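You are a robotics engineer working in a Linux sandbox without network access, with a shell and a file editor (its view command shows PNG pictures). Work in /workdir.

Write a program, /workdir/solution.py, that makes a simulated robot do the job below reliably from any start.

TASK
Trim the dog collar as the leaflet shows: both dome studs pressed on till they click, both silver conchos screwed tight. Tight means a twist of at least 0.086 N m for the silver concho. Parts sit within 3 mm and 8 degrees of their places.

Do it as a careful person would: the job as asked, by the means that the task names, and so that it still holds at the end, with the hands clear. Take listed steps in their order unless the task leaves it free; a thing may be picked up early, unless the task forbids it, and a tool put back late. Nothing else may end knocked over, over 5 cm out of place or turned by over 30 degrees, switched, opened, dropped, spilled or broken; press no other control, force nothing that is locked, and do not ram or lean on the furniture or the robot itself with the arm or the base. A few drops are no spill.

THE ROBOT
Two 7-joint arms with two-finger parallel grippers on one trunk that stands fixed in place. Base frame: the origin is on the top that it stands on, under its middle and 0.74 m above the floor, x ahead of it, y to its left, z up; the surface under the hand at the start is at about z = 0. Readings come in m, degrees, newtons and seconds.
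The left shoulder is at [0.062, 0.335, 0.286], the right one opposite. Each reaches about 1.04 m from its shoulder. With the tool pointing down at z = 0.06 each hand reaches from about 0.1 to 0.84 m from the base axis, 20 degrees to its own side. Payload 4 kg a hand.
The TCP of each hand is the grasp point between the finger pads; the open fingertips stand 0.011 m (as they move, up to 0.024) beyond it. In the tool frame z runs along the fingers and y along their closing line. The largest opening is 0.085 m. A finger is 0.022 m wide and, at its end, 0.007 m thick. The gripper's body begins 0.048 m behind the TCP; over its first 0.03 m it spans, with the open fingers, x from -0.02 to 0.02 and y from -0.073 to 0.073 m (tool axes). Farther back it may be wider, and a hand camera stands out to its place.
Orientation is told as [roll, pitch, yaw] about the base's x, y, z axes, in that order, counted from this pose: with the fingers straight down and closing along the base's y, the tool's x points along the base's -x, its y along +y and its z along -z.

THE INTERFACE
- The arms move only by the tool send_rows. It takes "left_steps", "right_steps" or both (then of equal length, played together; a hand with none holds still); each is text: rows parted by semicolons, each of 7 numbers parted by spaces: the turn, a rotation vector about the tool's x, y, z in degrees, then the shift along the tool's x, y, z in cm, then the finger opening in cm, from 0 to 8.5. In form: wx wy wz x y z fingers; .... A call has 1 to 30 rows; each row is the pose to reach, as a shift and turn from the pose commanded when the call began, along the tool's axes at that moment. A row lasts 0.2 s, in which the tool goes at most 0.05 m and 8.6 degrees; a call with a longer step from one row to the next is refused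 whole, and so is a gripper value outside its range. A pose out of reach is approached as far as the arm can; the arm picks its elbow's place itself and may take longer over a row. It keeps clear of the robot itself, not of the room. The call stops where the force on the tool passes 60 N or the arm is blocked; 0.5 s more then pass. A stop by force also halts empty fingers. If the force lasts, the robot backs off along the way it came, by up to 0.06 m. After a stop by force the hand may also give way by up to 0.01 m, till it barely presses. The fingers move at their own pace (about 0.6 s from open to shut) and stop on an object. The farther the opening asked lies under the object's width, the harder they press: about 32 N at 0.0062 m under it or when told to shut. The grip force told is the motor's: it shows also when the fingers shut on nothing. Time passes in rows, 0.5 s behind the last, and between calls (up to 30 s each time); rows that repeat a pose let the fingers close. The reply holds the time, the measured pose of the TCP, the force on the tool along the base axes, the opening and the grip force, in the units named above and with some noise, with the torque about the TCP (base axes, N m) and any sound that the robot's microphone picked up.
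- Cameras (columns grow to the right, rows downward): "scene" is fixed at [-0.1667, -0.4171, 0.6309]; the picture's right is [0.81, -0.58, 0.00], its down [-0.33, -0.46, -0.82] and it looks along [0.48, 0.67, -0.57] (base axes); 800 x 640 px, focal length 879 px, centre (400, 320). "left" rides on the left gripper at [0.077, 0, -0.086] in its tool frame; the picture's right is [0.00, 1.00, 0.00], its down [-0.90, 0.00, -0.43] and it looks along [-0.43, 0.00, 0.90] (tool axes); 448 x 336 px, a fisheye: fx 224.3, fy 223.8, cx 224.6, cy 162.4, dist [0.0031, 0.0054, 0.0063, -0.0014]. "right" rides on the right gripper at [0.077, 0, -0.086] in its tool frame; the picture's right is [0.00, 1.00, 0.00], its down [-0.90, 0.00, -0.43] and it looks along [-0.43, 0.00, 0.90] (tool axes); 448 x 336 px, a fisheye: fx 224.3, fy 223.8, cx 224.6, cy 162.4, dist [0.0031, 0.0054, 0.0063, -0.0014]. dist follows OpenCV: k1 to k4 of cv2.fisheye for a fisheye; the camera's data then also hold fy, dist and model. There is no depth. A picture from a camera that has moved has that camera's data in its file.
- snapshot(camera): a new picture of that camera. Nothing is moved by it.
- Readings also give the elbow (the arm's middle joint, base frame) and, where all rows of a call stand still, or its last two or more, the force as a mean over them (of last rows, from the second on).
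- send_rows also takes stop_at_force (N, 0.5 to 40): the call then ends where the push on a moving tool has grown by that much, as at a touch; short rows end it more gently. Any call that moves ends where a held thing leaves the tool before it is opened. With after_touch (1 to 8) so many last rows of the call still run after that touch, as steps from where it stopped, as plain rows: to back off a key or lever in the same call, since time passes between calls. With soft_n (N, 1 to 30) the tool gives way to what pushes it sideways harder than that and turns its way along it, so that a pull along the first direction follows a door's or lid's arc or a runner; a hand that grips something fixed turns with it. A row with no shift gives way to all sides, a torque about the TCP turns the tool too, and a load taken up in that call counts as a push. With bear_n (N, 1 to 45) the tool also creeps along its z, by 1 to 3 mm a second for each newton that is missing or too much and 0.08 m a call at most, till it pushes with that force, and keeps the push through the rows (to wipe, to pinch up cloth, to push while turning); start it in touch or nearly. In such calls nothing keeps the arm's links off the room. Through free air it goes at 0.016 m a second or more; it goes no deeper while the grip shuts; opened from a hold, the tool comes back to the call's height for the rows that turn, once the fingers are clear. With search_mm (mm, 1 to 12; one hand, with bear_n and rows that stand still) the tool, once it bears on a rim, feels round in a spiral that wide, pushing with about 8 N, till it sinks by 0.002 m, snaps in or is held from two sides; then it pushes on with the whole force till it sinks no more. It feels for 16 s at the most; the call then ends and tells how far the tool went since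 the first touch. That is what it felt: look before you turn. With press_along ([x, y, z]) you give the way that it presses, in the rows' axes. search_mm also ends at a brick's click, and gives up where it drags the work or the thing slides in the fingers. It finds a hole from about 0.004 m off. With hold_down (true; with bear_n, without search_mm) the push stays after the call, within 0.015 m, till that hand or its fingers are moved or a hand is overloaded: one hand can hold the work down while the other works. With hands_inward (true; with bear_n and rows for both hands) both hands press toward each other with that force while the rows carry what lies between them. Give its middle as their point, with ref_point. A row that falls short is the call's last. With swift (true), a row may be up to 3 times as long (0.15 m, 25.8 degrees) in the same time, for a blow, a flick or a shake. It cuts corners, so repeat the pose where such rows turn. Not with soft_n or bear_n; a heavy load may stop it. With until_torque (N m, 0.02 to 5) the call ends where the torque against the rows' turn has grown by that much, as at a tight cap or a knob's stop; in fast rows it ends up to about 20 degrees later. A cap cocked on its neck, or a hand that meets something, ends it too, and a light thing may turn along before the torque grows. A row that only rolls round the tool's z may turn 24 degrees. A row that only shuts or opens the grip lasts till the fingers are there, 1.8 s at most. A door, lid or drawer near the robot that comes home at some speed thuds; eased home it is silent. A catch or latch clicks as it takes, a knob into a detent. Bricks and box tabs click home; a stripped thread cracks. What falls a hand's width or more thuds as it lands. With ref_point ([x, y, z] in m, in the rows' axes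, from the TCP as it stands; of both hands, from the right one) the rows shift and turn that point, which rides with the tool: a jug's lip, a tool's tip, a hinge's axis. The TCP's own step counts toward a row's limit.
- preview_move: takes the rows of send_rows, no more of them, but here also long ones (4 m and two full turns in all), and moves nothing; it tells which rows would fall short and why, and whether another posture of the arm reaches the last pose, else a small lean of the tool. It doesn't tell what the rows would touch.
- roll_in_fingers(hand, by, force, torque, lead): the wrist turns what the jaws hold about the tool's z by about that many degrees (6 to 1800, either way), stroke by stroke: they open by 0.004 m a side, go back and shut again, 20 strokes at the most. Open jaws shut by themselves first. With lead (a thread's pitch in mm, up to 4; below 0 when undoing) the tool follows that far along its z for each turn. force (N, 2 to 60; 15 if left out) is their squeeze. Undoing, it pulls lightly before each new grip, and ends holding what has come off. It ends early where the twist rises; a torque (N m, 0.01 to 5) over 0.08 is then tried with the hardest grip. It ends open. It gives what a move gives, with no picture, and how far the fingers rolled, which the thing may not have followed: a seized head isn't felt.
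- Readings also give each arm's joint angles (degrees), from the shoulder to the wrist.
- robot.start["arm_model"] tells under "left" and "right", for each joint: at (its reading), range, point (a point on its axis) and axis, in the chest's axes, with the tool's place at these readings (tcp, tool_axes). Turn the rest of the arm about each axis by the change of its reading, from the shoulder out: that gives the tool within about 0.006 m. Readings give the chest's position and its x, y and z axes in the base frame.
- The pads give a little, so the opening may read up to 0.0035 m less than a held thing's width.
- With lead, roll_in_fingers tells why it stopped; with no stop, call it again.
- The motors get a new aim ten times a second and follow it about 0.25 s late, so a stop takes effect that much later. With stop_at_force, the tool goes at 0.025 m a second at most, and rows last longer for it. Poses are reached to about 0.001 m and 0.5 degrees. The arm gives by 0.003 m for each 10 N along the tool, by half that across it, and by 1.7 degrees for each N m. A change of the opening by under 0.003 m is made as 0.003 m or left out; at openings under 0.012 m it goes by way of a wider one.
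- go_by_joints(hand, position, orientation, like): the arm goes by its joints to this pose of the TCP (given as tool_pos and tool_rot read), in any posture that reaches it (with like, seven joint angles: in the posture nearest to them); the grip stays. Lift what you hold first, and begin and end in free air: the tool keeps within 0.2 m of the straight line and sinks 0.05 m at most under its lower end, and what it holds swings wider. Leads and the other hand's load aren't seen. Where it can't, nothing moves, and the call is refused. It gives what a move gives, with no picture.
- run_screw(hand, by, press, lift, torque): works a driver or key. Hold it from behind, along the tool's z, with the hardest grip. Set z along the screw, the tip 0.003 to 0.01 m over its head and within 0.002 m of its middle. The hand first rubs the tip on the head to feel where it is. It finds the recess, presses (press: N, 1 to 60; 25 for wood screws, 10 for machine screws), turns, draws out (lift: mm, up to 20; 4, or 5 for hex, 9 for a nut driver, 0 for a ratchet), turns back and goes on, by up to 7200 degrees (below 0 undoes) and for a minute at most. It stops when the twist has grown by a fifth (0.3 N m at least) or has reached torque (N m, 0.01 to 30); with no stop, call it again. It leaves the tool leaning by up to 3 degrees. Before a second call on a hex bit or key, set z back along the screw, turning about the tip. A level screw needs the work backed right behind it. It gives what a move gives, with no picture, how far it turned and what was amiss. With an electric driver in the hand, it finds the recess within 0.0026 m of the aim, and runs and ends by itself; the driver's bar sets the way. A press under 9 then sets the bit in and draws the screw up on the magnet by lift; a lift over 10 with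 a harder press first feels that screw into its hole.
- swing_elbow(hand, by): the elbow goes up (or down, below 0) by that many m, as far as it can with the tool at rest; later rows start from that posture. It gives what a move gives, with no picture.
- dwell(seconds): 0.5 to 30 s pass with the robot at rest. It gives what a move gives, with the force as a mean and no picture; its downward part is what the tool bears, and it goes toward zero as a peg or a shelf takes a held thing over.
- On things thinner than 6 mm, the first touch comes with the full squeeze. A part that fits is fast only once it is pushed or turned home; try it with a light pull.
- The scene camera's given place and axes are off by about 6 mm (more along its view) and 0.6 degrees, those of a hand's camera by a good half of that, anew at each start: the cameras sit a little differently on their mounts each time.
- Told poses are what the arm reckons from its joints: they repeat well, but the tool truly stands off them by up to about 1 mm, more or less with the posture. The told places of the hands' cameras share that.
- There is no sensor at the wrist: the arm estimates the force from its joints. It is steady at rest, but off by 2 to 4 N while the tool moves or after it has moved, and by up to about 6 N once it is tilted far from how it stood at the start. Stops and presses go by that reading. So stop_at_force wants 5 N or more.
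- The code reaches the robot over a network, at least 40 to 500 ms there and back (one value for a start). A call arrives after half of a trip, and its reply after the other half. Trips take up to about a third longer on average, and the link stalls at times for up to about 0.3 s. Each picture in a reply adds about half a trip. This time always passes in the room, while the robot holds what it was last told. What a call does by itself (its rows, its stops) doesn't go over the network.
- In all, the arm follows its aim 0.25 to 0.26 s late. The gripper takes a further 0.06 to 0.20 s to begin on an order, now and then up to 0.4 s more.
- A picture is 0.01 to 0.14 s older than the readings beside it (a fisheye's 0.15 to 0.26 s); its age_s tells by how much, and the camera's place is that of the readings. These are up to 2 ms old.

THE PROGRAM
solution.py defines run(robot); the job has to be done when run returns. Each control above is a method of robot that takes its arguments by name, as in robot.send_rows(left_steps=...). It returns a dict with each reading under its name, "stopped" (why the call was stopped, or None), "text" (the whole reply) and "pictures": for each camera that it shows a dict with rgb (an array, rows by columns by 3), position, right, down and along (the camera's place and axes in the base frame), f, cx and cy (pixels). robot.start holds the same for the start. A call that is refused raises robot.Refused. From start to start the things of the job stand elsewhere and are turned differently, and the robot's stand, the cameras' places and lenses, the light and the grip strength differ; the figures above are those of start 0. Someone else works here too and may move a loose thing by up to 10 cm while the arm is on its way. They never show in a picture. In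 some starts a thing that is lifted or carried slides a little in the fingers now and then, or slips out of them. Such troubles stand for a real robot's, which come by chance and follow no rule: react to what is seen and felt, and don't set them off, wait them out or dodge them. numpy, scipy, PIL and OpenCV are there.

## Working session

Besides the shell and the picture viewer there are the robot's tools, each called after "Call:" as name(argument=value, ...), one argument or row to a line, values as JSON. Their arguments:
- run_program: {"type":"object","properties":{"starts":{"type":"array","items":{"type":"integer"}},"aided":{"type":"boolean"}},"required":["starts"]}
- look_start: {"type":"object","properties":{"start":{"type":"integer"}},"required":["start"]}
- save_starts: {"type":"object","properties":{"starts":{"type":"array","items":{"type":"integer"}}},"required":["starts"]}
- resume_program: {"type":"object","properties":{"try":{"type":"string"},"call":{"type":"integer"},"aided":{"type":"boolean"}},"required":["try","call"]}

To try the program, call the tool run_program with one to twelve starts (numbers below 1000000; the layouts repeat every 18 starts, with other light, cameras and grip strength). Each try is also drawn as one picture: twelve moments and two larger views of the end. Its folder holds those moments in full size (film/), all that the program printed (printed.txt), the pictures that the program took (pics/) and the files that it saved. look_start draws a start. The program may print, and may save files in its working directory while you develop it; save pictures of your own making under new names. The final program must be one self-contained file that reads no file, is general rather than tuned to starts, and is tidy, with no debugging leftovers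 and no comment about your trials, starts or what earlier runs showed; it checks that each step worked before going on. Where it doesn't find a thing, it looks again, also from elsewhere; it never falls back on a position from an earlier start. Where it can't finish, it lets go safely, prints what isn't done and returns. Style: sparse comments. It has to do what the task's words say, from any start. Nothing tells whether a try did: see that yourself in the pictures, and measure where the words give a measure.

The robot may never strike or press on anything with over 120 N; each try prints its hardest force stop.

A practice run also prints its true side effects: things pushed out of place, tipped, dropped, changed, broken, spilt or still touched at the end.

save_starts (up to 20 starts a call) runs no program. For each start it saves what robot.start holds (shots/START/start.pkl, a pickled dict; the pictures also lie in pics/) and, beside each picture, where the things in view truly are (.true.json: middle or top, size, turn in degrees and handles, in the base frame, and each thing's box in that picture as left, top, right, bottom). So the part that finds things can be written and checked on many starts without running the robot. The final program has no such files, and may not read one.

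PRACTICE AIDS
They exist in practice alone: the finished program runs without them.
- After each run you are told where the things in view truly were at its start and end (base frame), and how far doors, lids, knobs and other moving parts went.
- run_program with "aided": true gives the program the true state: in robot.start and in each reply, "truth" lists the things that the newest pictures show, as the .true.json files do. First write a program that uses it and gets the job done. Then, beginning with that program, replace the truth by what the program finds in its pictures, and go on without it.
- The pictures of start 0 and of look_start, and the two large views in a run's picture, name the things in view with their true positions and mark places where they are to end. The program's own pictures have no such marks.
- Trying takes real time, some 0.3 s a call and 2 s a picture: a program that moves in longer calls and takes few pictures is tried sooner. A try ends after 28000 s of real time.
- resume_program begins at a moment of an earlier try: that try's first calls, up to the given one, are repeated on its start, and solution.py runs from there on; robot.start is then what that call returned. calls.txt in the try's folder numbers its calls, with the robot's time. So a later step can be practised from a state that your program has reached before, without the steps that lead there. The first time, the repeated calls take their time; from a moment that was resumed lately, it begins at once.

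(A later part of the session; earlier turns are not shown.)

```bash
cd /workdir && wc -l src/*.py && cat build.sh && cat src/a_motion.py
```

```text
  184 src/a_motion.py
  382 src/b_vision.py
  309 src/c_bench.py
  327 src/d_job.py
   41 src/dbg.py
   33 src/t_collect.py
   29 src/t_x.py
 1305 total
#!/bin/bash
cd /workdir
if [ "$1" = final ]; then cat src/a_motion.py src/b_vision.py src/c_bench.py src/d_job.py | grep -v '#D$' > solution.py
else cat src/a_motion.py src/b_vision.py src/c_bench.py src/d_job.py src/dbg.py > solution.py; fi
python3 -c "import ast;ast.parse(open('solution.py').read())" && (python3 -m pyflakes solution.py 2>/dev/null; true)
"""Trim the dog collar: brass plate, two dome studs, two rosettes, two conchos."""
from dataclasses import dataclass

import cv2
import numpy as np
from scipy.optimize import least_squares
from scipy.spatial.transform import Rotation

MM = 1e-3
UP = np.array([0.0, 0.0, 1.0])
CAMERA_IN_TOOL = np.array([0.077, 0.0, -0.086])
WRIST = 0.31
STIFFNESS = 1800.0


class Trouble(Exception):
    """A step did not work."""


def heading(deg):
    return np.array([np.cos(np.radians(deg)), np.sin(np.radians(deg)), 0.0])


def wrap(deg):
    return (deg + 180.0) % 360.0 - 180.0


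def at(xy, z):
    return np.array([xy[0], xy[1], z], float)


def tool_axes(yaw, lean=0.0, roll=0.0):
    """A positive lean points the fingers toward the camera's side."""
    turn = Rotation.from_euler("xyz", [roll, lean, yaw], degrees=True)
    return turn.as_matrix() * [-1.0, 1.0, -1.0]


def finger_reach(width):
    """How far the fingertips stand beyond the TCP at this opening."""
    return 0.011 + 0.05715 * (np.sqrt(1 - (width / 0.1143 - 0.094) ** 2) - 0.759)


class Arm:
    """One arm; keeps an estimate of the pose last commanded."""

    def __init__(self, robot, side):
        self.robot, self.side = robot, side
        start = robot.start
        model = start["arm_model"][side]
        chest = np.array(start["chest axes"]).T
        self.shoulder = chest @ model["point"][1] + start["chest position"]
        self.sense = -np.sign(np.dot(model["axis"][6], model["tool_axes"][2]))
        self.mount, self.offset = np.zeros(6), np.zeros(3)
        self.heard = []
        self.read(start)
        self.aim, self.aim_axes = self.pos, self.axes
        self.opening = min(self.width, 0.085)

    def read(self, reply):
        get = lambda key: reply[f"{self.side}_{key}"]
        roll, self.lean, self.yaw = get("tool_rot")
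        self.pos, self.axes = get("tool_pos") + self.offset, tool_axes(self.yaw, self.lean, roll)
        self.force, self.torque = np.array(get("force")), np.array(get("torque"))
        self.width, self.grip = get("gripper_width"), get("grip_force")
        self.joints = np.array(get("joint angles"))
        self.stopped = reply["stopped"]
        self.heard += [line for line in reply["text"].split("\n") if line.startswith("heard")]

    def azimuth(self, point):
        d = np.asarray(point)[:2] - self.shoulder[:2]
        return np.degrees(np.arctan2(d[1], d[0]))

    def wrist_turn(self, pos, yaw, lean=0.0):
        """The wrist's turn from the middle of its range, with the elbow up."""
        return wrap(180.0 + yaw - self.azimuth(pos - WRIST * tool_axes(yaw, lean)[:, 2]))

    def swing(self, pos, yaw, lean):
        """About how far the wrist has to turn for a pose."""
        return self.wrist_turn(pos, yaw, lean) - self.sense * self.joints[6]

    def play(self, poses, **options):
        """Send (position, axes, opening) poses as one call."""
        rows = []
        for pos, axes, opening in poses:
            turn = Rotation.from_matrix(self.aim_axes.T @ axes).as_rotvec(degrees=True)
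            shift = self.aim_axes.T @ (pos - self.aim) * 100
            rows.append(" ".join(f"{v:.4f}" for v in (*turn, *shift, opening * 100)))
        self.read(self.robot.send_rows(**{self.side + "_steps": "; ".join(rows)}, **options))
        self.aim, self.aim_axes, self.opening = poses[-1]
        if self.stopped:
            self.aim, self.aim_axes = self.pos, self.axes

    def trust_reading(self, gain):
        """In free air the arm stands where it was told to, but for some scatter."""
        turn = Rotation.from_matrix(self.axes @ self.aim_axes.T).as_rotvec()
        if np.linalg.norm(self.pos - self.aim) > 3 * MM or np.linalg.norm(turn) > 0.03:
            gain = 1.0
        self.aim = self.aim + gain * (self.pos - self.aim)
        self.aim_axes = Rotation.from_rotvec(gain * turn).as_matrix() @ self.aim_axes

    def go(self, pos, yaw=None, lean=None, opening=None, step=0.03, gain=0.5):
        """Straight move through free air, turning the way round that the wrist allows."""
        pos = np.asarray(pos, float)
        lean0, yaw0 = Rotation.from_matrix(self.aim_axes * [-1, 1, -1]).as_euler("xyz", True)[1:]
        yaw, lean = yaw0 if yaw is None else yaw, lean0 if lean is None else lean
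        opening = self.opening if opening is None else opening
        swing = self.swing(pos, yaw, lean)
        turn = swing + wrap(yaw - yaw0 - swing)
        origin = self.aim
        count = int(max(np.linalg.norm(pos - origin) / step, np.hypot(turn, lean - lean0) / 7.5)) + 1
        path = [(origin + f * (pos - origin), tool_axes(yaw0 + f * turn, lean0 + f * (lean - lean0)), opening)
                for f in np.arange(1, count + 1) / count]
        path.append(path[-1])
        for part in np.array_split(np.arange(len(path)), (len(path) + 21) // 22):
            self.play([path[i] for i in part])
            if self.stopped:
                break
        self.trust_reading(gain)
        if self.stopped or np.linalg.norm(self.pos - pos) > 6 * MM:
            raise Trouble(f"the {self.side} arm fell short ({self.stopped or 'out of reach'})")

    def settle(self, pos, yaw, lean, within=0.3 * MM):
        """Come down on a point until the reading agrees; the joints stick and slip by chance."""
        self.go(pos + 4 * MM * UP, yaw, lean)
        axes, side, bias = tool_axes(yaw, lean), np.zeros(3), np.zeros(3)
        for attempt in range(10):
            self.play([(pos - bias + f * (4 * MM * UP + side), axes, self.opening) for f in (1, 1, 0.6, 0.3, 0, 0)])
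            if self.stopped:
                raise Trouble(self.stopped)
            miss = at(self.pos - pos, 0.0)
            if np.linalg.norm(miss) < within * (1 + attempt / 10):
                break
            side = -1.5 * MM * miss / np.linalg.norm(miss)
            bias += 0.2 * miss
        self.aim = self.pos

    def lower(self, depth, step=1.5 * MM):
        origin = self.aim
        levels = np.linspace(0, depth, min(int(abs(depth) / step) + 2, 28))[1:]
        self.play([(origin - z * UP, self.aim_axes, self.opening) for z in (*levels, depth)])
        if self.stopped:
            raise Trouble(self.stopped)

    def tips(self):
        """Height of the lowest corner of the fingertips."""
        return self.pos[2] - finger_reach(self.width) * -self.axes[2, 2] - 0.011 * abs(self.axes[2, 0])

    def feel(self, height, above, beyond):
        """Touch a surface with the fingertips and tell how far over the expected height it lies."""
        self.go(at(self.aim, self.pos[2] - self.tips() + height + above))
        self.lower(above + beyond)
        return self.tips() - height

    def shift_heights(self, by, views):
        self.offset = self.offset + by * UP
        self.pos, self.aim = self.pos + by * UP, self.aim + by * UP
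        for view in views:
            view.told_place = view.told_place + by * UP

    def bear(self, force):
        self.play([(self.aim, self.aim_axes, self.opening)] * 8, bear_n=force,
                  press_along=[float(v) for v in -self.aim_axes[2]])
        self.aim = self.pos - force / STIFFNESS * UP

    def rise(self, height):
        if height > self.pos[2] + MM:
            self.lower(self.aim[2] - height, step=6 * MM)
            self.trust_reading(0.5)

    def fingers(self, opening):
        self.play([(self.aim, self.aim_axes, opening)] * 2)

    def look(self):
        picture = self.robot.snapshot(camera=self.side)["pictures"][self.side]
        return View(picture, self)

    def park(self):
        """Fold the arm away, high above the bench."""
        self.go(self.pos + 0.12 * UP, self.yaw - 60 * self.sense * np.sign(self.joints[6]), step=0.04)
        place = [0.52, float(self.shoulder[1]), 0.72]
        self.read(self.robot.go_by_joints(hand=self.side, position=place, orientation=[0, 60, 180]))
        self.aim, self.aim_axes = self.pos, self.axes
```

```bash
cd /workdir && cat src/b_vision.py
```

```text
ANY, BRIGHT, DARK, TEAL = None, np.float32([1, 1, 1]) / 3, np.float32([-1, -1, -1]) / 3, np.float32([-0.6, 0.6, 0])


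def soft(x, edge, width):
    return np.clip((x - edge) / width + 0.5, 0.0, 1.0)


def placed(points, pose):
    """Points of a thing that lies at pose = (x, y, z, yaw)."""
    c, s, _ = heading(pose[3])
    return np.asarray(points) @ np.array([[c, s, 0], [-s, c, 0], [0, 0, 1]]) + pose[:3]


def sample(image, uv):
    uv = uv.astype(np.float32)
    return cv2.remap(image, uv[..., 0], uv[..., 1], cv2.INTER_LINEAR)


class View:
    """A picture of a hand's fisheye camera."""

    def __init__(self, picture, arm):
        self.told_place = picture["position"] + arm.offset
        u, _, vt = np.linalg.svd(np.array([picture[k] for k in ("right", "down", "along")], float).T)
        self.told_axes = u @ vt
        self.focal = np.array([picture["f"], picture["fy"]])
        self.centre = np.array([picture["cx"], picture["cy"]])
        self.dist = np.array(picture["dist"])
        self.tool_pos, self.tool_axes = arm.pos, arm.axes
        self.correct(arm.mount)
        rgb = cv2.GaussianBlur(np.asarray(picture["rgb"], np.float32), (0, 0), 0.6)
        self.clear = self.unhidden(rgb.shape, arm.width)
        tone = np.log(rgb + 8.0)
        seen = tone[self.clear > 0]
        self.tone = tone - np.median(seen[seen[:, 2] >= np.median(seen[:, 2])], axis=0)
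        fine, coarse = (cv2.GaussianBlur(self.tone.mean(-1), (0, 0), s) for s in (0.8, 2.5))
        self.busy = cv2.GaussianBlur(cv2.dilate(abs(fine - coarse), np.ones((5, 5), np.uint8)), (0, 0), 1.0)
        core = cv2.erode(fine, np.ones((3, 3), np.uint8))
        ring = [np.roll(fine, np.round(5.5 * heading(a)[:2]).astype(int), (0, 1)) for a in range(0, 360, 30)]
        self.spot = cv2.dilate(core - np.sort(ring, axis=0)[-4], np.ones((7, 7), np.uint8))

    def correct(self, mount):
        self.place = self.told_place + self.told_axes @ mount[:3]
        self.axes = self.told_axes @ Rotation.from_rotvec(mount[3:]).as_matrix()

    def project(self, points):
        q = (np.asarray(points) - self.place) @ self.axes
        r = np.hypot(q[..., 0], q[..., 1]) + 1e-12
        t = np.arctan2(r, q[..., 2])
        k, t2 = self.dist, t * t
        bent = t * (1 + t2 * (k[0] + t2 * (k[1] + t2 * (k[2] + t2 * k[3]))))
        return q[..., :2] * (bent / r)[..., None] * self.focal + self.centre

    def unhidden(self, shape, width):
        """Mask of the pixels that neither the gripper nor the lens rim covers."""
        mask = np.zeros(shape[:2], np.uint8)
        cv2.circle(mask, tuple(int(c) for c in self.centre), int(1.07 * self.focal[0]), 1, -1)
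        mask[:3], mask[:, :3], mask[:, -3:] = 0, 0, 0
        w, tip = width / 2, finger_reach(width)
        pad = [(0.012, w, w + 0.010, tip + MM), (0.012, w, w + 0.016, tip - 0.040)]
        link = [(0.014, w + 0.002, w + 0.024, tip - 0.033), (0.014, 0.008, 0.08, -0.075)]
        body = [(0.016, 0.0, 0.02, -0.052), (0.016, 0.0, 0.02, -0.085)]
        for piece in (pad, link, body):
            for side in (-1, 1):
                corners = [(a, side * y, z) for x, y0, y1, z in piece for a in (-x, x) for y in (y0, y1)]
                uv = self.project(np.array(corners) @ self.tool_axes.T + self.tool_pos)
                cv2.fillConvexPoly(mask, cv2.convexHull(np.round(uv).astype(np.int32)), 0)
        return mask.astype(np.float32)

    def hide(self, corners):
        """Leave out what a convex solid covers."""
        cover = np.zeros(self.clear.shape, np.uint8)
        cv2.fillConvexPoly(cover, cv2.convexHull(np.round(self.project(corners)).astype(np.int32)), 1)
        self.clear = self.clear * (1 - cv2.dilate(cover, np.ones((9, 9), np.uint8)))

    def plan(self, grid):
        """Colour classes at these points of the room."""
        uv = self.project(grid)
        tone, seen = sample(self.tone, uv), sample(self.clear, uv) > 0.99
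        light = tone.mean(-1)
        red, yellow = tone[..., 0] - tone[..., 1], tone[..., 1] - tone[..., 2]
        golden = soft(yellow - 1.2 * red, 0.24, 0.16) * soft(yellow, 0.33, 0.15) * soft(red, -0.1, 0.1)
        leather = soft(red - yellow, 0.08, 0.08) * soft(red, 0.13, 0.08) * soft(-light, 0.3, 0.3)
        grey = soft(-np.hypot(red, yellow), -0.22, 0.12) * soft(light, -1.2, 0.3)
        busy = soft(sample(self.busy, uv), 0.06, 0.06)
        classes = dict(
            seen=np.ones_like(light), brass=golden, leather=leather, teal=soft(-red, 0.3, 0.2),
            wood=soft(red + yellow, 0.28, 0.15) * soft(red, 0.11, 0.08) * (1 - golden) * (1 - leather),
            grey=grey, silver=grey * busy, bench=grey * (1 - busy), glint=grey * soft(sample(self.spot, uv), 0.15, 0.2))
        return {name: (layer * seen).astype(np.float32) for name, layer in classes.items()}

    def outline(self, corners):
        """Points on the silhouette of a convex solid and their outward normals in the picture."""
        rays = corners - self.place
        flat = (rays[:, :2] / -rays[:, 2:]).astype(np.float32)
        hull = cv2.convexHull(flat, clockwise=False, returnPoints=False)[:, 0]
        ring, flat = corners[np.r_[hull, hull[0]]], flat[np.r_[hull, hull[0]]]
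        run = np.r_[0, np.cumsum(np.linalg.norm(np.diff(flat, axis=0), axis=1))]
        count = int(np.clip(run[-1] * self.focal[0] / 2.5, 12, 160))
        marks = (np.arange(count) + 0.5) / count * run[-1]
        along = lambda s: np.stack([np.interp(s, run, c, period=run[-1]) for c in ring.T], -1)
        tangent = self.project(along(marks + 0.002)) - self.project(along(marks - 0.002))
        tangent /= np.linalg.norm(tangent, axis=1, keepdims=True) + 1e-9
        return along(marks), tangent[:, ::-1] * [-1, 1]

    def contrast(self, uv, normals, tint):
        """Strength of an edge across the normals, for an inside of this tint."""
        step = sample(self.tone, uv - 0.8 * normals) - sample(self.tone, uv + 0.8 * normals)
        strength = np.linalg.norm(step, axis=-1) / 1.5 if tint is ANY else step @ tint
        return strength * (sample(self.clear, uv) > 0.99)

    def edges(self, points, normals, tint, search):
        """Shift an outline by up to search pixels to where it fits; then find each point's edge."""
        uv = self.project(points)
        if search:
            span = np.arange(-search, search + 0.1, 1.0)
            shifts = np.stack(np.meshgrid(span, span), -1).reshape(-1, 2)
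            shifts = shifts[np.linalg.norm(shifts, axis=1) <= search + 0.5]
            strength = self.contrast(uv + shifts[:, None], normals, tint)
            score = np.sqrt(np.clip(strength, 0, 0.6) + 0.01).mean(1)
            uv = uv + shifts[np.argmax(score - 0.01 * (shifts ** 2).sum(1) / search ** 2)]
        steps = np.arange(-2.5, 2.6, 0.5)
        strength = self.contrast(uv[:, None] + steps[:, None] * normals[:, None], normals[:, None], tint)
        peak = np.argmax(strength * np.exp(-steps ** 2 / 12), axis=1).clip(1, len(steps) - 2)
        rows = np.arange(len(uv))
        a, b, c = (strength[rows, peak + k] for k in (-1, 0, 1))
        fine = (0.5 * (a - c) / np.minimum(a - 2 * b + c, -1e-6)).clip(-1, 1)
        good = (b > 0.05) & (abs(peak - 5) < 4) & (a != 0) & (c != 0)
        return uv + (steps[peak] + 0.5 * fine)[:, None] * normals, good, sample(self.clear, uv[None])[0] > 0.99


def turned(profile, x=0.0):
    """A solid of revolution from (radius, height) pairs in mm."""
    return np.array([r * heading(a) + [x, 0, z] for r, z in profile for a in range(0, 360, 10)]) * MM


def slab(x0, x1, half, z0, z1, round_=0.5):
    """A box with rounded corners, in mm."""
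    rim = [heading(a) * round_ + [x1 - round_ if abs(a) < 90 else x0 + round_, np.sign(a) * (half - round_), 0]
           for a in np.arange(-175, 180, 10)]
    return np.array([p + z * UP for p in rim for z in (z0, z1)]) * MM


@dataclass(eq=False)
class Kind:
    """A sort of part; lengths in mm, heights from its foot."""
    name: str
    colour: str
    size: tuple
    face: float
    width: float
    tips: float
    post_top: float
    seat: float
    solid: np.ndarray
    rim: np.ndarray = None
    tint: np.ndarray = ANY

    def __post_init__(self):
        self.rim = self.solid if self.rim is None else self.rim
        self.height = self.solid[:, 2].max() / MM


STRAP_TOP, BOARD_TOP, PEDESTAL_TOP = 4.3, 8.0, 17.0
BRASS_POST, STEEL_POST = 27.0, 76.0
PLATE = Kind("plate", "brass", (72, 22), 2.4, 22.0, -2.8, 12.0, 4.6, slab(-36, 36, 11, 0, 2.4, 3.5))
STUD = Kind("stud", "brass", (11, 11), 5.0, 13.0, 0.7, 12.0, 7.4,
            turned([(6.3, 0), (6.3, 5.5), (5.4, 7.8), (3.2, 9.4), (0.5, 10)]))
ROSETTE = Kind("rosette", "teal", (29, 29), 4.0, 36.0, -2.8, 13.0, 4.5, turned([(17.2, 0), (17.2, 4)]), tint=TEAL)
CONCHO = Kind("concho", "silver", (21, 21), 10.0, 22.5, 0.7, 13.0, 8.5, turned([(12.9, 0), (12.9, 5.3), (3, 11)]),
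              rim=turned([(12.9, 5.3)]))
KINDS = (PLATE, STUD, ROSETTE, CONCHO)

BUCKLE = slab(-216, -120, 23, 0, 11)
BARE_COLLAR = {"strap": (slab(-183, 209, 16, 0, STRAP_TOP, 15), DARK)}
BARE_COLLAR.update({("rivet", x): (turned([(4.3, 9.0)], x), BRIGHT) for x in (-167, -149)})
BARE_COLLAR.update({("post", x): (turned([(2, STRAP_TOP), (2, 11.3), (1.2, 12.3)], x), BRIGHT)
                    for x in (-STEEL_POST, -BRASS_POST, BRASS_POST, STEEL_POST)})
BOARD = {"board": (slab(-222.5, 222.5, 30, 0, BOARD_TOP), ANY)}
BOARD_PLACES = np.array([-192.5, -127.5, -74.5, 2.5, 79.5, 135.5, 197.5]) * MM
BOARD_SOLIDS = [BOARD["board"][0]] + [slab(x - 2.5, x + 2.5, 13, 0, PEDESTAL_TOP) for x in (-15.5, 20.5)]
BOARD_SOLIDS += [turned([(r, PEDESTAL_TOP)], x / MM) for x, r in zip(BOARD_PLACES, (10, 10, 5, 0, 5, 10, 10)) if r]
COLLAR_STENCIL = [("leather", -183, 209, 14, 2.0), ("leather", -210, 235, 27, -1.0),
                  ("leather", -183, 209, 20, 1.0), ("seen", -183, 209, 14, -0.5),
                  ("brass", -40, 66, 11, 2.0), ("teal", -94, 120, 14, 2.0)]
BOARD_STENCIL = [("wood", -222, 222, 28, 2.0), ("wood", -245, 245, 46, -1.0),
                 ("wood", -226, 226, 34, 1.0), ("seen", -222, 222, 28, -0.5)]


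class Fit:
    """Edge points of a thing's solids in one picture, and the pose that explains them."""

    def __init__(self, view, solids, pose):
        self.view, self.solids, self.pose = view, solids, np.array(pose, float)

    def observe(self, search, names=None):
        self.support, self.found = {}, []
        for name, (corners, tint) in self.solids.items():
            if names and name not in names:
                continue
            points, normals = self.view.outline(placed(corners, self.pose))
            uv, good, seen = self.view.edges(points, normals, tint, search)
            if seen.sum() < 8 or seen.mean() < 0.2:
                continue
            self.support[name] = good.sum() / seen.sum()
            if good.sum() >= max(7, 0.4 * seen.sum()):
                local = placed(points - self.pose[:3], [0, 0, 0, -self.pose[3]])
                closed = max(0.0, 1 - 2.5 * np.linalg.norm(normals[good].mean(0)))
                self.found.append((local[good], normals[good], uv[good], closed))
        return self

    def misses(self, pose):
        """Pixel errors; blur makes a shape look larger or smaller, so that part is left out."""
        errors = [np.zeros(1)]
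        for local, normals, uv, closed in self.found:
            error = ((self.view.project(placed(local, pose)) - uv) * normals).sum(1)
            errors.append((error - closed * error.mean()) * min(1.0, np.sqrt(40 / len(error))))
        return np.concatenate(errors)

    def refine(self, searches, spread, names=None):
        """Observe and solve in turn; spread is how far it may be off along, across, up and in yaw."""
        for search in searches:
            start = self.observe(search, names).pose
            moved = lambda x: np.r_[placed((x * spread)[:3], start), start[3] + x[3] * spread[3]]
            cost = lambda x: np.r_[self.misses(moved(x)), 0.5 * x]
            self.pose = moved(least_squares(cost, np.zeros(4), loss="soft_l1", f_scale=0.5).x)
        return self

    def slide(self, span):
        """Shift the pose along the strap to where the things on it fit best."""
        steps = np.arange(-span, span, 0.5 * MM)[:, None, None] * heading(self.pose[3])
        score = -0.03 * np.linspace(-1, 1, len(steps)) ** 2
        for name, (corners, tint) in self.solids.items():
            if name != "strap":
                points, normals = self.view.outline(placed(corners, self.pose))
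                strength = self.view.contrast(self.view.project(points + steps), normals, tint)
                score += np.sqrt(np.clip(strength, 0, 0.6) + 0.01).mean(1)
        self.pose[:3] += steps[np.argmax(score), 0]
        return self

    def quality(self):
        return np.mean(list(self.support.values())) if self.support else 0.0


def fit_strap(view, pose):
    return Fit(view, BARE_COLLAR, pose).refine((8, 2), [0.0, 3 * MM, 0.2 * MM, 2.0], ["strap"])


def fit_collar(view, solids, pose, height=0.5 * MM):
    fit = Fit(view, solids, pose).refine((8, 2), [0.0, 3 * MM, height / 3, 2.0], ["strap"])
    return fit.slide(0.015).refine((1.5 + height / MM, 2, 0), [2 * MM, 2 * MM, height, 1.0])


def fit_part(view, kind, pose, search=6):
    fit = Fit(view, {"rim": (kind.rim, kind.tint)}, pose)
    return fit.refine((search, 2, 0), [10 * MM, 10 * MM, 0.0, 5.0 * (kind is PLATE)])


def floor_grid(middle, half, z, pixel):
    x, y = (np.arange(-round(h / pixel), round(h / pixel) + 1) * pixel for h in half)
    x, y = np.meshgrid(x + middle[0], y + middle[1], indexing="ij")
    return np.stack([x, y, np.full_like(x, z)], -1)


def distance(grid, a, b=None):
    """From each cell to a point, or to the stretch between two points, in plan."""
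    offsets, run = grid[..., :2] - a[:2], np.zeros(2) if b is None else b[:2] - a[:2]
    share = np.clip(offsets @ run / (run @ run + 1e-12), 0, 1)
    return np.linalg.norm(offsets - share[..., None] * run, axis=-1)


def heights(grid, solids):
    relief, pixel = np.zeros(grid.shape[:2], np.float32), grid[1, 0, 0] - grid[0, 0, 0]
    for corners in sorted(solids, key=lambda c: c[:, 2].max()):
        cells = np.round((corners - grid[0, 0])[:, [1, 0]] / pixel).astype(np.int32, order="C")
        cv2.fillConvexPoly(relief, cv2.convexHull(cells), float(corners[:, 2].max()))
    return relief


def merged(views, grid):
    """Colour classes from several pictures, the steepest view weighing most."""
    total, weights = {}, 1e-12
    for view in views:
        layers = view.plan(grid)
        rays = grid - view.place
        weight = layers["seen"] * (rays[..., 2] ** 2 / (rays ** 2).sum(-1)) ** 6
        weights = weights + weight
        for name, layer in layers.items():
            total[name] = total.get(name, 0) + weight * layer
    return {name: (layer / weights).astype(np.float32) for name, layer in total.items()}


def match(layers, grid, stencil, yaw):
    """How well a stencil of (class, x0, x1, half width, weight) boxes in mm fits at each cell."""
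    pixel = grid[1, 0, 0] - grid[0, 0, 0]
    size = max(np.hypot(max(-x0, x1), half) for _, x0, x1, half, _ in stencil) * MM
    cells = floor_grid((0, 0), (size, size), 0.0, pixel)
    _, x0, x1, half, weight = stencil[0]
    ideal = weight * (x1 - x0) * 2 * half * (MM / pixel) ** 2
    u, v = cells @ heading(yaw), abs(cells @ heading(yaw + 90))
    kernels = {}
    for name, x0, x1, half, weight in stencil:
        box = soft(u, x0 * MM, pixel) * soft(-u, -x1 * MM, pixel) * soft(-v, -half * MM, pixel)
        kernels[name] = kernels.get(name, 0) + weight * box
    return sum(cv2.filter2D(layers[name], -1, k, borderType=cv2.BORDER_CONSTANT) for name, k in kernels.items()) / ideal


def scan(layers, grid, stencil, yaws, allowed=True):
    """Score and pose of the best match."""
    best = (-np.inf, None)
    for yaw in yaws:
        score = match(layers, grid, stencil, yaw) * allowed
        cell = np.unravel_index(np.argmax(score), score.shape)
        if score[cell] > best[0]:
            best = (score[cell], np.r_[grid[cell], yaw])
    return best


def find_bar(views, stencil, z):
    """A long thing anywhere on the bench; its yaw lies between -180 and 0."""
    middle, yaws = (0.3, 0.15), np.arange(-180, 0, 4)
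    for half, pixel in (((0.35, 0.65), 4 * MM), ((0.26, 0.26), 2 * MM)):
        grid = floor_grid(middle, half, z * MM, pixel)
        score, pose = scan(merged(views, grid), grid, stencil, yaws)
        middle, yaws = pose[:2], pose[3] + np.arange(-3, 3.1, 0.5)
    return score, pose * [1, 1, 0, 1]


def part_stencil(kind):
    if kind is CONCHO:
        return [("glint", -2.5, 2.5, 2.5, 1.0), ("silver", -9, 9, 9, 0.08), ("seen", -9, 9, 9, -0.07)]
    a, b = np.array(kind.size) / 2
    inner, outer = (0.2 * b + 1, 0.6 * b + 5)
    return [(kind.colour, -a, a, b, 1.0), (kind.colour, -a - outer, a + outer, b + outer, -0.5),
            (kind.colour, -a - inner, a + inner, b + inner, 0.5)]


def sweep(view, kind, guess, cells, fill):
    """The cell at which a round part's outline and colour fit best."""
    points, normals = view.outline(placed(kind.rim, guess))
    shifts = (cells - guess[:3]) * [1, 1, 0]
    strength = view.contrast(view.project(points + shifts[:, None]), normals, kind.tint)
    score = np.sqrt(np.clip(strength, 0, 0.25)).mean(1) * fill
    return 2 * score.max(), guess + np.r_[shifts[np.argmax(score)], 0]


def measure_part(view, kind, guess, radius):
    """The pose of a part near a guess, or None."""
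    grid = floor_grid(guess, (radius + 0.06,) * 2, guess[2] + kind.face * MM, MM)
    layers, near = view.plan(grid), distance(grid, guess) < radius
    yaws = guess[3] + np.arange(-30, 31, 3) if kind is PLATE else [guess[3]]
    score, pose = scan(layers, grid, part_stencil(kind), yaws, near)
    if kind is CONCHO or (kind is STUD and score < 0.4):
        half = 0.35 * kind.width
        fill = match(layers, grid, [("grey" if kind is CONCHO else "brass", -half, half, half, 1.0)], 0.0)
        score, pose = sweep(view, kind, guess, grid[near], fill[near])
    fit = fit_part(view, kind, np.r_[at(pose, guess[2]), pose[3]], 3)
    note("part", kind.name, score, [round(float(v), 2) for v in fit.support.values()], fit.pose, fit.pose - guess)  #D
    return fit.pose if score > 0.4 and fit.quality() > 0.6 else None


def calibrate(views, things, mount):
    """Poses of (solids, pose) things seen from many sides, and the camera's mount if not yet known."""
    free = not mount.any()
    spread = np.r_[[5 * MM * free] * 3, [0.007 * free] * 3, [10 * MM, 10 * MM, 0.0, 2.0] * len(things)]
    poses = lambda x: (x * spread)[6:].reshape(-1, 4) + [pose for _, pose in things]
    x = np.zeros(len(spread))

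    def cost(x):
        for view in views:
            view.correct(mount + (x * spread)[:6])
        now = poses(x)
        return np.concatenate([0.3 * x] + [fit.misses(now[k]) for k, fit in fits])

    for search in (12, 8, 3, 0):
        fits = [(k, Fit(view, things[k][0], pose).observe(search))
                for view in views for k, pose in enumerate(poses(x))]
        x = least_squares(cost, x, loss="soft_l1", f_scale=0.4, max_nfev=12).x
        error = np.median(abs(cost(x)))
    return mount + (x * spread)[:6], poses(x), error
```

```bash
cd /workdir && cat src/c_bench.py
```

```text
LOOK_HEIGHT = 0.092
ORDER = [(PLATE, 0.0), (STUD, BRASS_POST), (STUD, -BRASS_POST), (ROSETTE, STEEL_POST),
         (ROSETTE, -STEEL_POST), (CONCHO, STEEL_POST), (CONCHO, -STEEL_POST)]


@dataclass(eq=False)
class Part:
    """A loose part; level if it rests flat on one surface."""
    kind: Kind
    pose: np.ndarray
    level: bool = True


class Bench:
    """What lies where, as the working hand's camera sees it, and where that hand can go."""

    def __init__(self, arm, idle):
        self.arm, self.idle = arm, idle
        self.collar = self.board = None
        self.views, self.fitted, self.loose, self.decoys = [], [], [], []
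        self.seen_last, self.back_edge = {}, 0.0

    def room(self, pos, yaw, lean=0.0):
        """By how much a pose stays within the arm's reach and clear of the robot."""
        arm, axes = self.arm, tool_axes(yaw, lean)
        span = np.linalg.norm(pos - WRIST * axes[:, 2] - arm.shoulder)
        camera = pos + axes @ CAMERA_IN_TOOL
        return min(span - 0.265, 0.712 - span, (168 - abs(arm.wrist_turn(pos, yaw, lean))) * MM,
                   distance(pos, self.idle.shoulder) - 0.132, distance(camera, self.idle.shoulder) - 0.105,
                   np.hypot(*pos[:2]) - 0.12, np.hypot(*camera[:2]) - 0.12)

    def least_lean(self, place, yaw):
        """The smallest lean at which the hand reaches place(yaw, lean), or None."""
        leans = sorted(np.arange(-24.0, 37.0, 2.0), key=abs)
        return next((lean for lean in leans if self.room(place(yaw, lean), yaw, lean) > 0), None)

    def travel(self, pos, yaw, lean=0.0, opening=None):
        """Rise, then move; a wide turn is made at the end that is farther from the leaflet."""
        arm = self.arm
        arm.rise(pos[2])
        if abs(arm.swing(pos, yaw, lean)) > 110:
            if pos[0] > arm.pos[0]:
                arm.go(arm.aim, yaw)
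            else:
                arm.go(pos, lean=lean)
        arm.go(pos, yaw, lean, opening)

    def look_down_on(self, point, yaw, opening):
        """A picture from straight over a point, or as nearly so as the hand's lean allows."""
        def place(yaw, lean):
            offset, sight = tool_axes(yaw, lean) @ CAMERA_IN_TOOL, tool_axes(yaw, max(lean, 0.0))[:, 2]
            return point - offset + sight / sight[2] * (LOOK_HEIGHT + offset[2] - point[2])

        for yaw in (yaw, yaw - 20, -90.0, -115.0, -60.0, -140.0, -20.0):
            lean = self.least_lean(place, yaw)
            if lean is not None:
                self.travel(place(yaw, lean), yaw, lean, opening)
                return self.arm.look()
        raise Trouble("that place is out of reach")

    def on_collar(self, x, z=0.0):
        return placed([x * MM, 0.0, z * MM], self.collar)

    def along_collar(self):
        """The yaw that lays the hand along the collar, camera to the left."""
        return self.collar[3] % 180 - 180

    def collar_outlines(self, also=()):
        outlines = dict(BARE_COLLAR)
        for kind, x in (*self.fitted, *also):
            for post in (-BRASS_POST, BRASS_POST) if kind is PLATE else (x,):
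                outlines.pop(("post", post), None)
            if kind in (PLATE, ROSETTE):
                outlines[kind.name, x] = (kind.solid + [x * MM, 0, kind.seat * MM], kind.tint)
        return outlines

    def relief(self, grid, without=None):
        """Heights of everything known to stand on the bench."""
        on_collar = [corners for corners, _ in BARE_COLLAR.values()] + [BUCKLE]
        on_collar += [kind.solid + [x * MM, 0, kind.seat * MM] for kind, x in self.fitted]
        return heights(grid, [placed(corners, self.collar) for corners in on_collar if without is not self.collar]
                       + [placed(corners, self.board) for corners in BOARD_SOLIDS]
                       + [placed(part.kind.solid, part.pose) for part in self.loose if part is not without])

    def free_spot(self, views, near, yaw, latest=None):
        """The nearest bare stretch of bench with room for a part and the fingers."""
        grid = floor_grid(near, (0.3, 0.3), 0.0, 2 * MM)
        bare = merged(views, grid)["bench"] * (self.relief(grid) == 0)
        if latest:
            layers = latest.plan(grid)
            bare *= 1 - layers["seen"] + layers["grey"]
        cells = grid[match({"bare": bare}, grid, [("bare", -44, 44, 34, 1.0)], yaw) > 0.96]
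        for cell in cells[np.argsort(distance(cells, near))]:
            if 0.09 < cell[0] < self.back_edge - 0.08 and self.room(cell + 0.025 * UP, yaw) > 0.005:
                return cell
        return None

    def elbow_room(self, collar):
        """By how much the hand could work upright at the outer posts of a collar lying so."""
        posts = placed([[x * MM, 0.0, 0.034] for x in (-STEEL_POST, STEEL_POST)], collar)
        board = placed([[-0.22, 0, 0], [0.22, 0, 0]], self.board)
        return min(*(self.room(post, self.along_collar()) for post in posts),
                   distance(posts, *board).min() - 0.061, self.back_edge - 0.13 - posts[:, 0].max())

    def better_place(self):
        """A short, free, straight shift that brings the collar well within reach, or None."""
        pixel, marks = 2 * MM, np.arange(-208, 210, 8.0)
        grid = floor_grid(self.collar, (0.45, 0.55), 0.0, pixel)
        spine = placed(marks[:, None] * [MM, 0, 0], self.collar)
        layers = merged(self.views, grid)
        blocked = cv2.blur(layers["seen"] - layers["bench"], (5, 5)) > 0.6
        blocked &= distance(grid, spine[0], spine[-1]) > 0.034
        blocked |= self.relief(grid, self.collar) > 0
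        blocked |= (distance(grid, self.idle.shoulder) < 0.06) | (distance(grid, self.arm.shoulder) < 0.06)
        space = cv2.distanceTransform(np.uint8(~blocked), cv2.DIST_L2, 5) * pixel

        def clearance(shift):
            cells = np.round((spine + shift[..., None, :] - grid[0, 0]) / pixel).astype(int)
            return (space[cells[..., 0], cells[..., 1]] - np.where(marks < -120, 0.023, 0.016)).min(-1)

        shifts = floor_grid((0, 0), (0.15, 0.27), 0.0, 5 * MM).reshape(-1, 3)
        shifts = shifts[clearance(shifts) > 5 * MM]
        margins = np.array([self.elbow_room(self.collar + np.r_[shift, 0]) for shift in shifts])
        merits = np.minimum(np.minimum(margins, clearance(shifts) - 5 * MM), 0.02) - 0.05 * distance(shifts, UP)
        for k in np.argsort(-merits):
            on_the_way = clearance(np.linspace(0, 1, 30)[:, None] * shifts[k])
            if margins[k] > MM and on_the_way.min() > min(on_the_way[0], 5 * MM) - pixel:
                note("shift", shifts[k], margins[k], on_the_way.min())  #D
                return shifts[k]
        return None

    def survey(self):
        """Find the collar and the board from high up, trying further places if need be."""
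        arm, views = self.arm, []
        arm.robot.tag = "survey"  #D
        for x, y in ((0.27, 0.0), (0.29, 0.24), (0.34, 0.12), (0.20, 0.10), (0.30, -0.12)):
            arm.rise(0.15)
            arm.go([x, y, 0.21], -20.0, 0.0, 0.085, step=0.04)
            views.append(arm.look())
            if len(views) < 2:
                continue
            seen_collar, collar = find_bar(views, COLLAR_STENCIL, STRAP_TOP)
            seen_board, board = find_bar(views, BOARD_STENCIL, BOARD_TOP)
            note("survey", seen_collar, collar, seen_board, board)  #D
            if seen_collar > 0.25 and seen_board > 0.3:
                self.collar, self.board = collar, board
                self.back_edge = max(self.back_edge, board[0] + 0.08)
                return views
        raise Trouble("the collar or the board is nowhere to be seen")

    def feel_bench(self, views):
        """Touch the bench to learn how far off the told height is."""
        arm = self.arm
        spot = self.free_spot(views, 0.5 * (self.collar + self.board), -90.0)
        if spot is None:
            raise Trouble("there is no bare spot on the bench")
        arm.go(at(spot, LOOK_HEIGHT), -90.0, 0.0, 0.022)
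        error = arm.feel(0.0, 0.006, 0.005)
        arm.rise(LOOK_HEIGHT)
        note("bench", spot, error * 1e3)  #D
        if abs(error) > 3.5 * MM:
            raise Trouble("the bench is not where it should be")
        arm.shift_heights(-error, views)

    def close_views(self):
        middle = at(0.6 * self.collar + 0.4 * self.board, 0.0)
        middle[0] = min(middle[0], self.back_edge - 0.11)
        middle[1] = min(middle[1], self.arm.shoulder[1] + 0.52)
        self.arm.robot.tag = "cal"  #D
        views = []
        for shift, yaw, z in ((0.09, -45, 0.12), (0.09, -130, 0.095), (0.0, -195, 0.12), (0.0, -90, 0.095),
                              (-0.08, -150, 0.13), (-0.08, -215, 0.095), (-0.08, -60, 0.13), (0.0, -10, 0.095)):
            pos = middle + [0.0, shift, z]
            if self.room(pos, yaw) > 0:
                self.arm.go(pos, yaw, 0.0, 0.06)
                views.append(self.arm.look())
        return views

    def tell_ends_apart(self, views):
        turned_round = np.r_[self.on_collar(26.0), self.collar[3] + 180]
        fits = [[fit_collar(view, self.collar_outlines(), pose, 4 * MM) for view in views]
                for pose in (self.collar, turned_round)]
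        note("ends", [round(float(np.mean([f.quality() for f in fs])), 2) for fs in fits])  #D
        best = max(fits, key=lambda group: np.mean([fit.quality() for fit in group]))
        self.collar = np.median([fit.pose for fit in best], axis=0) * [1, 1, 0, 1]

    def look_round(self):
        """Find everything anew; the first time, this also calibrates the hand and its camera."""
        arm = self.arm
        high = self.survey()
        if not arm.offset.any():
            self.feel_bench(high)
        close = self.close_views()
        if len(close) < 4:
            raise Trouble("the collar is out of reach")
        self.tell_ends_apart(close)
        mount, (self.collar, self.board), error = calibrate(
            high + close, [(self.collar_outlines(), self.collar), (BOARD, self.board)], arm.mount)
        strays = [fit_strap(view, self.collar).pose - self.collar for view in close]
        strays += [Fit(view, BOARD, self.board).refine((12, 2), [0.02, 0.02, 0, 2]).pose - self.board for view in high]
        note("mount", mount[:3], np.degrees(mount[3:]) / 1e3, error, self.collar, self.board, np.abs(strays).max(0))  #D
        if error > 0.35 or sum(np.hypot(*stray[:2]) > 4 * MM for stray in strays) > 1:
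            raise Trouble("the pictures do not agree")
        arm.mount, self.views = mount, high + close
        self.fitted = [(kind, x) for kind, x in self.fitted if kind in (STUD, CONCHO) or self.shows(kind, x)]
        self.list_parts()

    def shows(self, kind, x):
        grid = floor_grid(self.on_collar(x), (0.012 + kind.width * MM / 4,) * 2, (kind.seat + kind.height) * MM, MM)
        note("shows", kind.name, merged(self.views, grid)[kind.colour].mean())  #D
        return merged(self.views, grid)[kind.colour].mean() > 0.03

    def list_parts(self):
        """Parts on their pegs first; those still missing are sought all over the bench."""
        self.loose = []
        for x in BOARD_PLACES:
            place = placed([x, 0, 0], self.board)
            grids = {kind: floor_grid(place, (0.055, 0.055), (PEDESTAL_TOP + kind.face) * MM, MM) for kind in KINDS}
            found = {kind: scan(merged(self.views, grid), grid, part_stencil(kind), [self.board[3]],
                                distance(grid, place) < 8 * MM) for kind, grid in grids.items()}
            kind = max(found, key=lambda k: found[k][0] - 0.4 * (k is CONCHO))
            note("place", x, kind.name, found[kind][0])  #D
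            if found[kind][0] > 0.55:
                self.add(kind, np.r_[at(place, PEDESTAL_TOP * MM), self.board[3]])
        for kind in KINDS:
            wanted = [item for item in ORDER if item[0] is kind and item not in self.fitted]
            for _ in range(len(wanted) - sum(part.kind is kind for part in self.loose)):
                self.seek(kind)

    def seek(self, kind):
        taken = [(part.pose, 0.02) for part in self.loose if part.kind is kind]
        taken += [(self.on_collar(x), kind.width * MM / 2) for k, x in self.fitted if k is kind]
        taken += [(pose, 0.012) for k, pose in self.decoys if k is kind]
        best = (0.0, None)
        for foot in (2.0, 12.0):
            grid = floor_grid((0.3, 0.18), (0.26, 0.44), (foot + kind.face) * MM, 1.5 * MM)
            weight = (grid[..., 0] < self.back_edge) * (1 - distance(grid, self.seen_last.get(kind, self.board)))
            for pose, radius in taken:
                weight *= distance(grid, pose) > radius
            yaws = range(-180, 0, 10) if kind is PLATE else [-90]
            found = scan(merged(self.views, grid), grid, part_stencil(kind), yaws, weight)
            best = max(best, found, key=lambda pair: pair[0])
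        note("seek", kind.name, *best)  #D
        if best[0] > 0.2:
            self.add(kind, best[1])

    def add(self, kind, pose):
        """List a part; a plate keeps the way round that it last had."""
        pose = np.array(pose, float)
        if kind is PLATE and abs(wrap(pose[3] - self.seen_last.get(kind, self.board)[3])) > 90:
            pose[3] += 180
        self.loose.append(Part(kind, pose))
        self.rest(self.loose[-1])

    def rest(self, part):
        """Set a part's height by what lies under it."""
        places = placed(BOARD_PLACES[:, None] * [1, 0, 0], self.board)
        if distance(places, part.pose).min() < 6 * MM:
            part.pose[2], part.level = PEDESTAL_TOP * MM, True
            return
        grid = floor_grid(part.pose, (0.04, 0.04), 0.0, MM)
        under = self.relief(grid, part)[heights(grid, [placed(part.kind.solid, part.pose)]) > 0]
        part.pose[2], part.level = np.median(under), np.ptp(under) < MM

    def examine(self, part, yaw, opening):
        """Measure a loose part from straight above."""
        self.arm.robot.tag = "look " + part.kind.name  #D
        self.seen_last[part.kind] = part.pose
        for _ in range(2):
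            target = part.pose[:3]
            view = self.look_down_on(target, yaw, opening)
            for radius in (0.025, 0.004):
                pose = measure_part(view, part.kind, part.pose, radius)
                if pose is None or any(k is part.kind and distance(pose, self.on_collar(x)) < 4 * MM
                                       for k, x in self.fitted):
                    self.decoys.append((part.kind, part.pose))
                    raise Trouble(f"the {part.kind.name} is not where it was seen")
                part.pose = self.seen_last[part.kind] = pose
                self.loose = [other for other in self.loose if other is part or distance(other.pose, pose) > 0.01]
                self.rest(part)
            if distance(target, part.pose) < 0.012:
                break

    def check_unmoved(self, view, x):
        fit = fit_strap(view, self.collar)
        note("unmoved", fit.quality(), fit.pose - self.collar)  #D
        if fit.quality() < 0.5 or distance(placed([x * MM, 0, 0], fit.pose), self.on_collar(x)) > 3 * MM:
            raise Trouble("the collar has been moved")

    def look_at_place(self, kind, x):
        """Measure the collar from over a place; True if such a part lies there."""
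        self.arm.robot.tag = "place " + kind.name  #D
        view = self.look_down_on(self.on_collar(x), self.along_collar(), 0.06)
        pose = measure_part(view, kind, np.r_[self.on_collar(x, kind.seat), self.collar[3]], 0.006)
        if pose is not None and abs(wrap(pose[3] - self.collar[3])) > 4:
            pose = None
        outlines = self.collar_outlines([] if pose is None else [(kind, x)])
        fit = fit_collar(view, outlines, self.collar)
        near = [name for name in outlines if name == "strap" or abs(name[1] - x) < 55]
        overall, fit.pose[2] = fit.quality(), 0.0
        fit.refine((3, 0), [3 * MM, 3 * MM, 0.0, 1.0], near)
        note("aim", x, overall, {k: round(float(v), 2) for k, v in fit.support.items()}, fit.pose - self.collar)  #D
        beneath = [share for name, share in fit.support.items() if name[0] != "post"]
        if overall < 0.5 or len(fit.found) < 2 or min(beneath, default=0) < 0.5:
            raise Trouble("the collar is not as it was")
        self.collar = fit.pose
        return pose is not None and distance(pose, self.on_collar(x)) < 2.5 * MM
```

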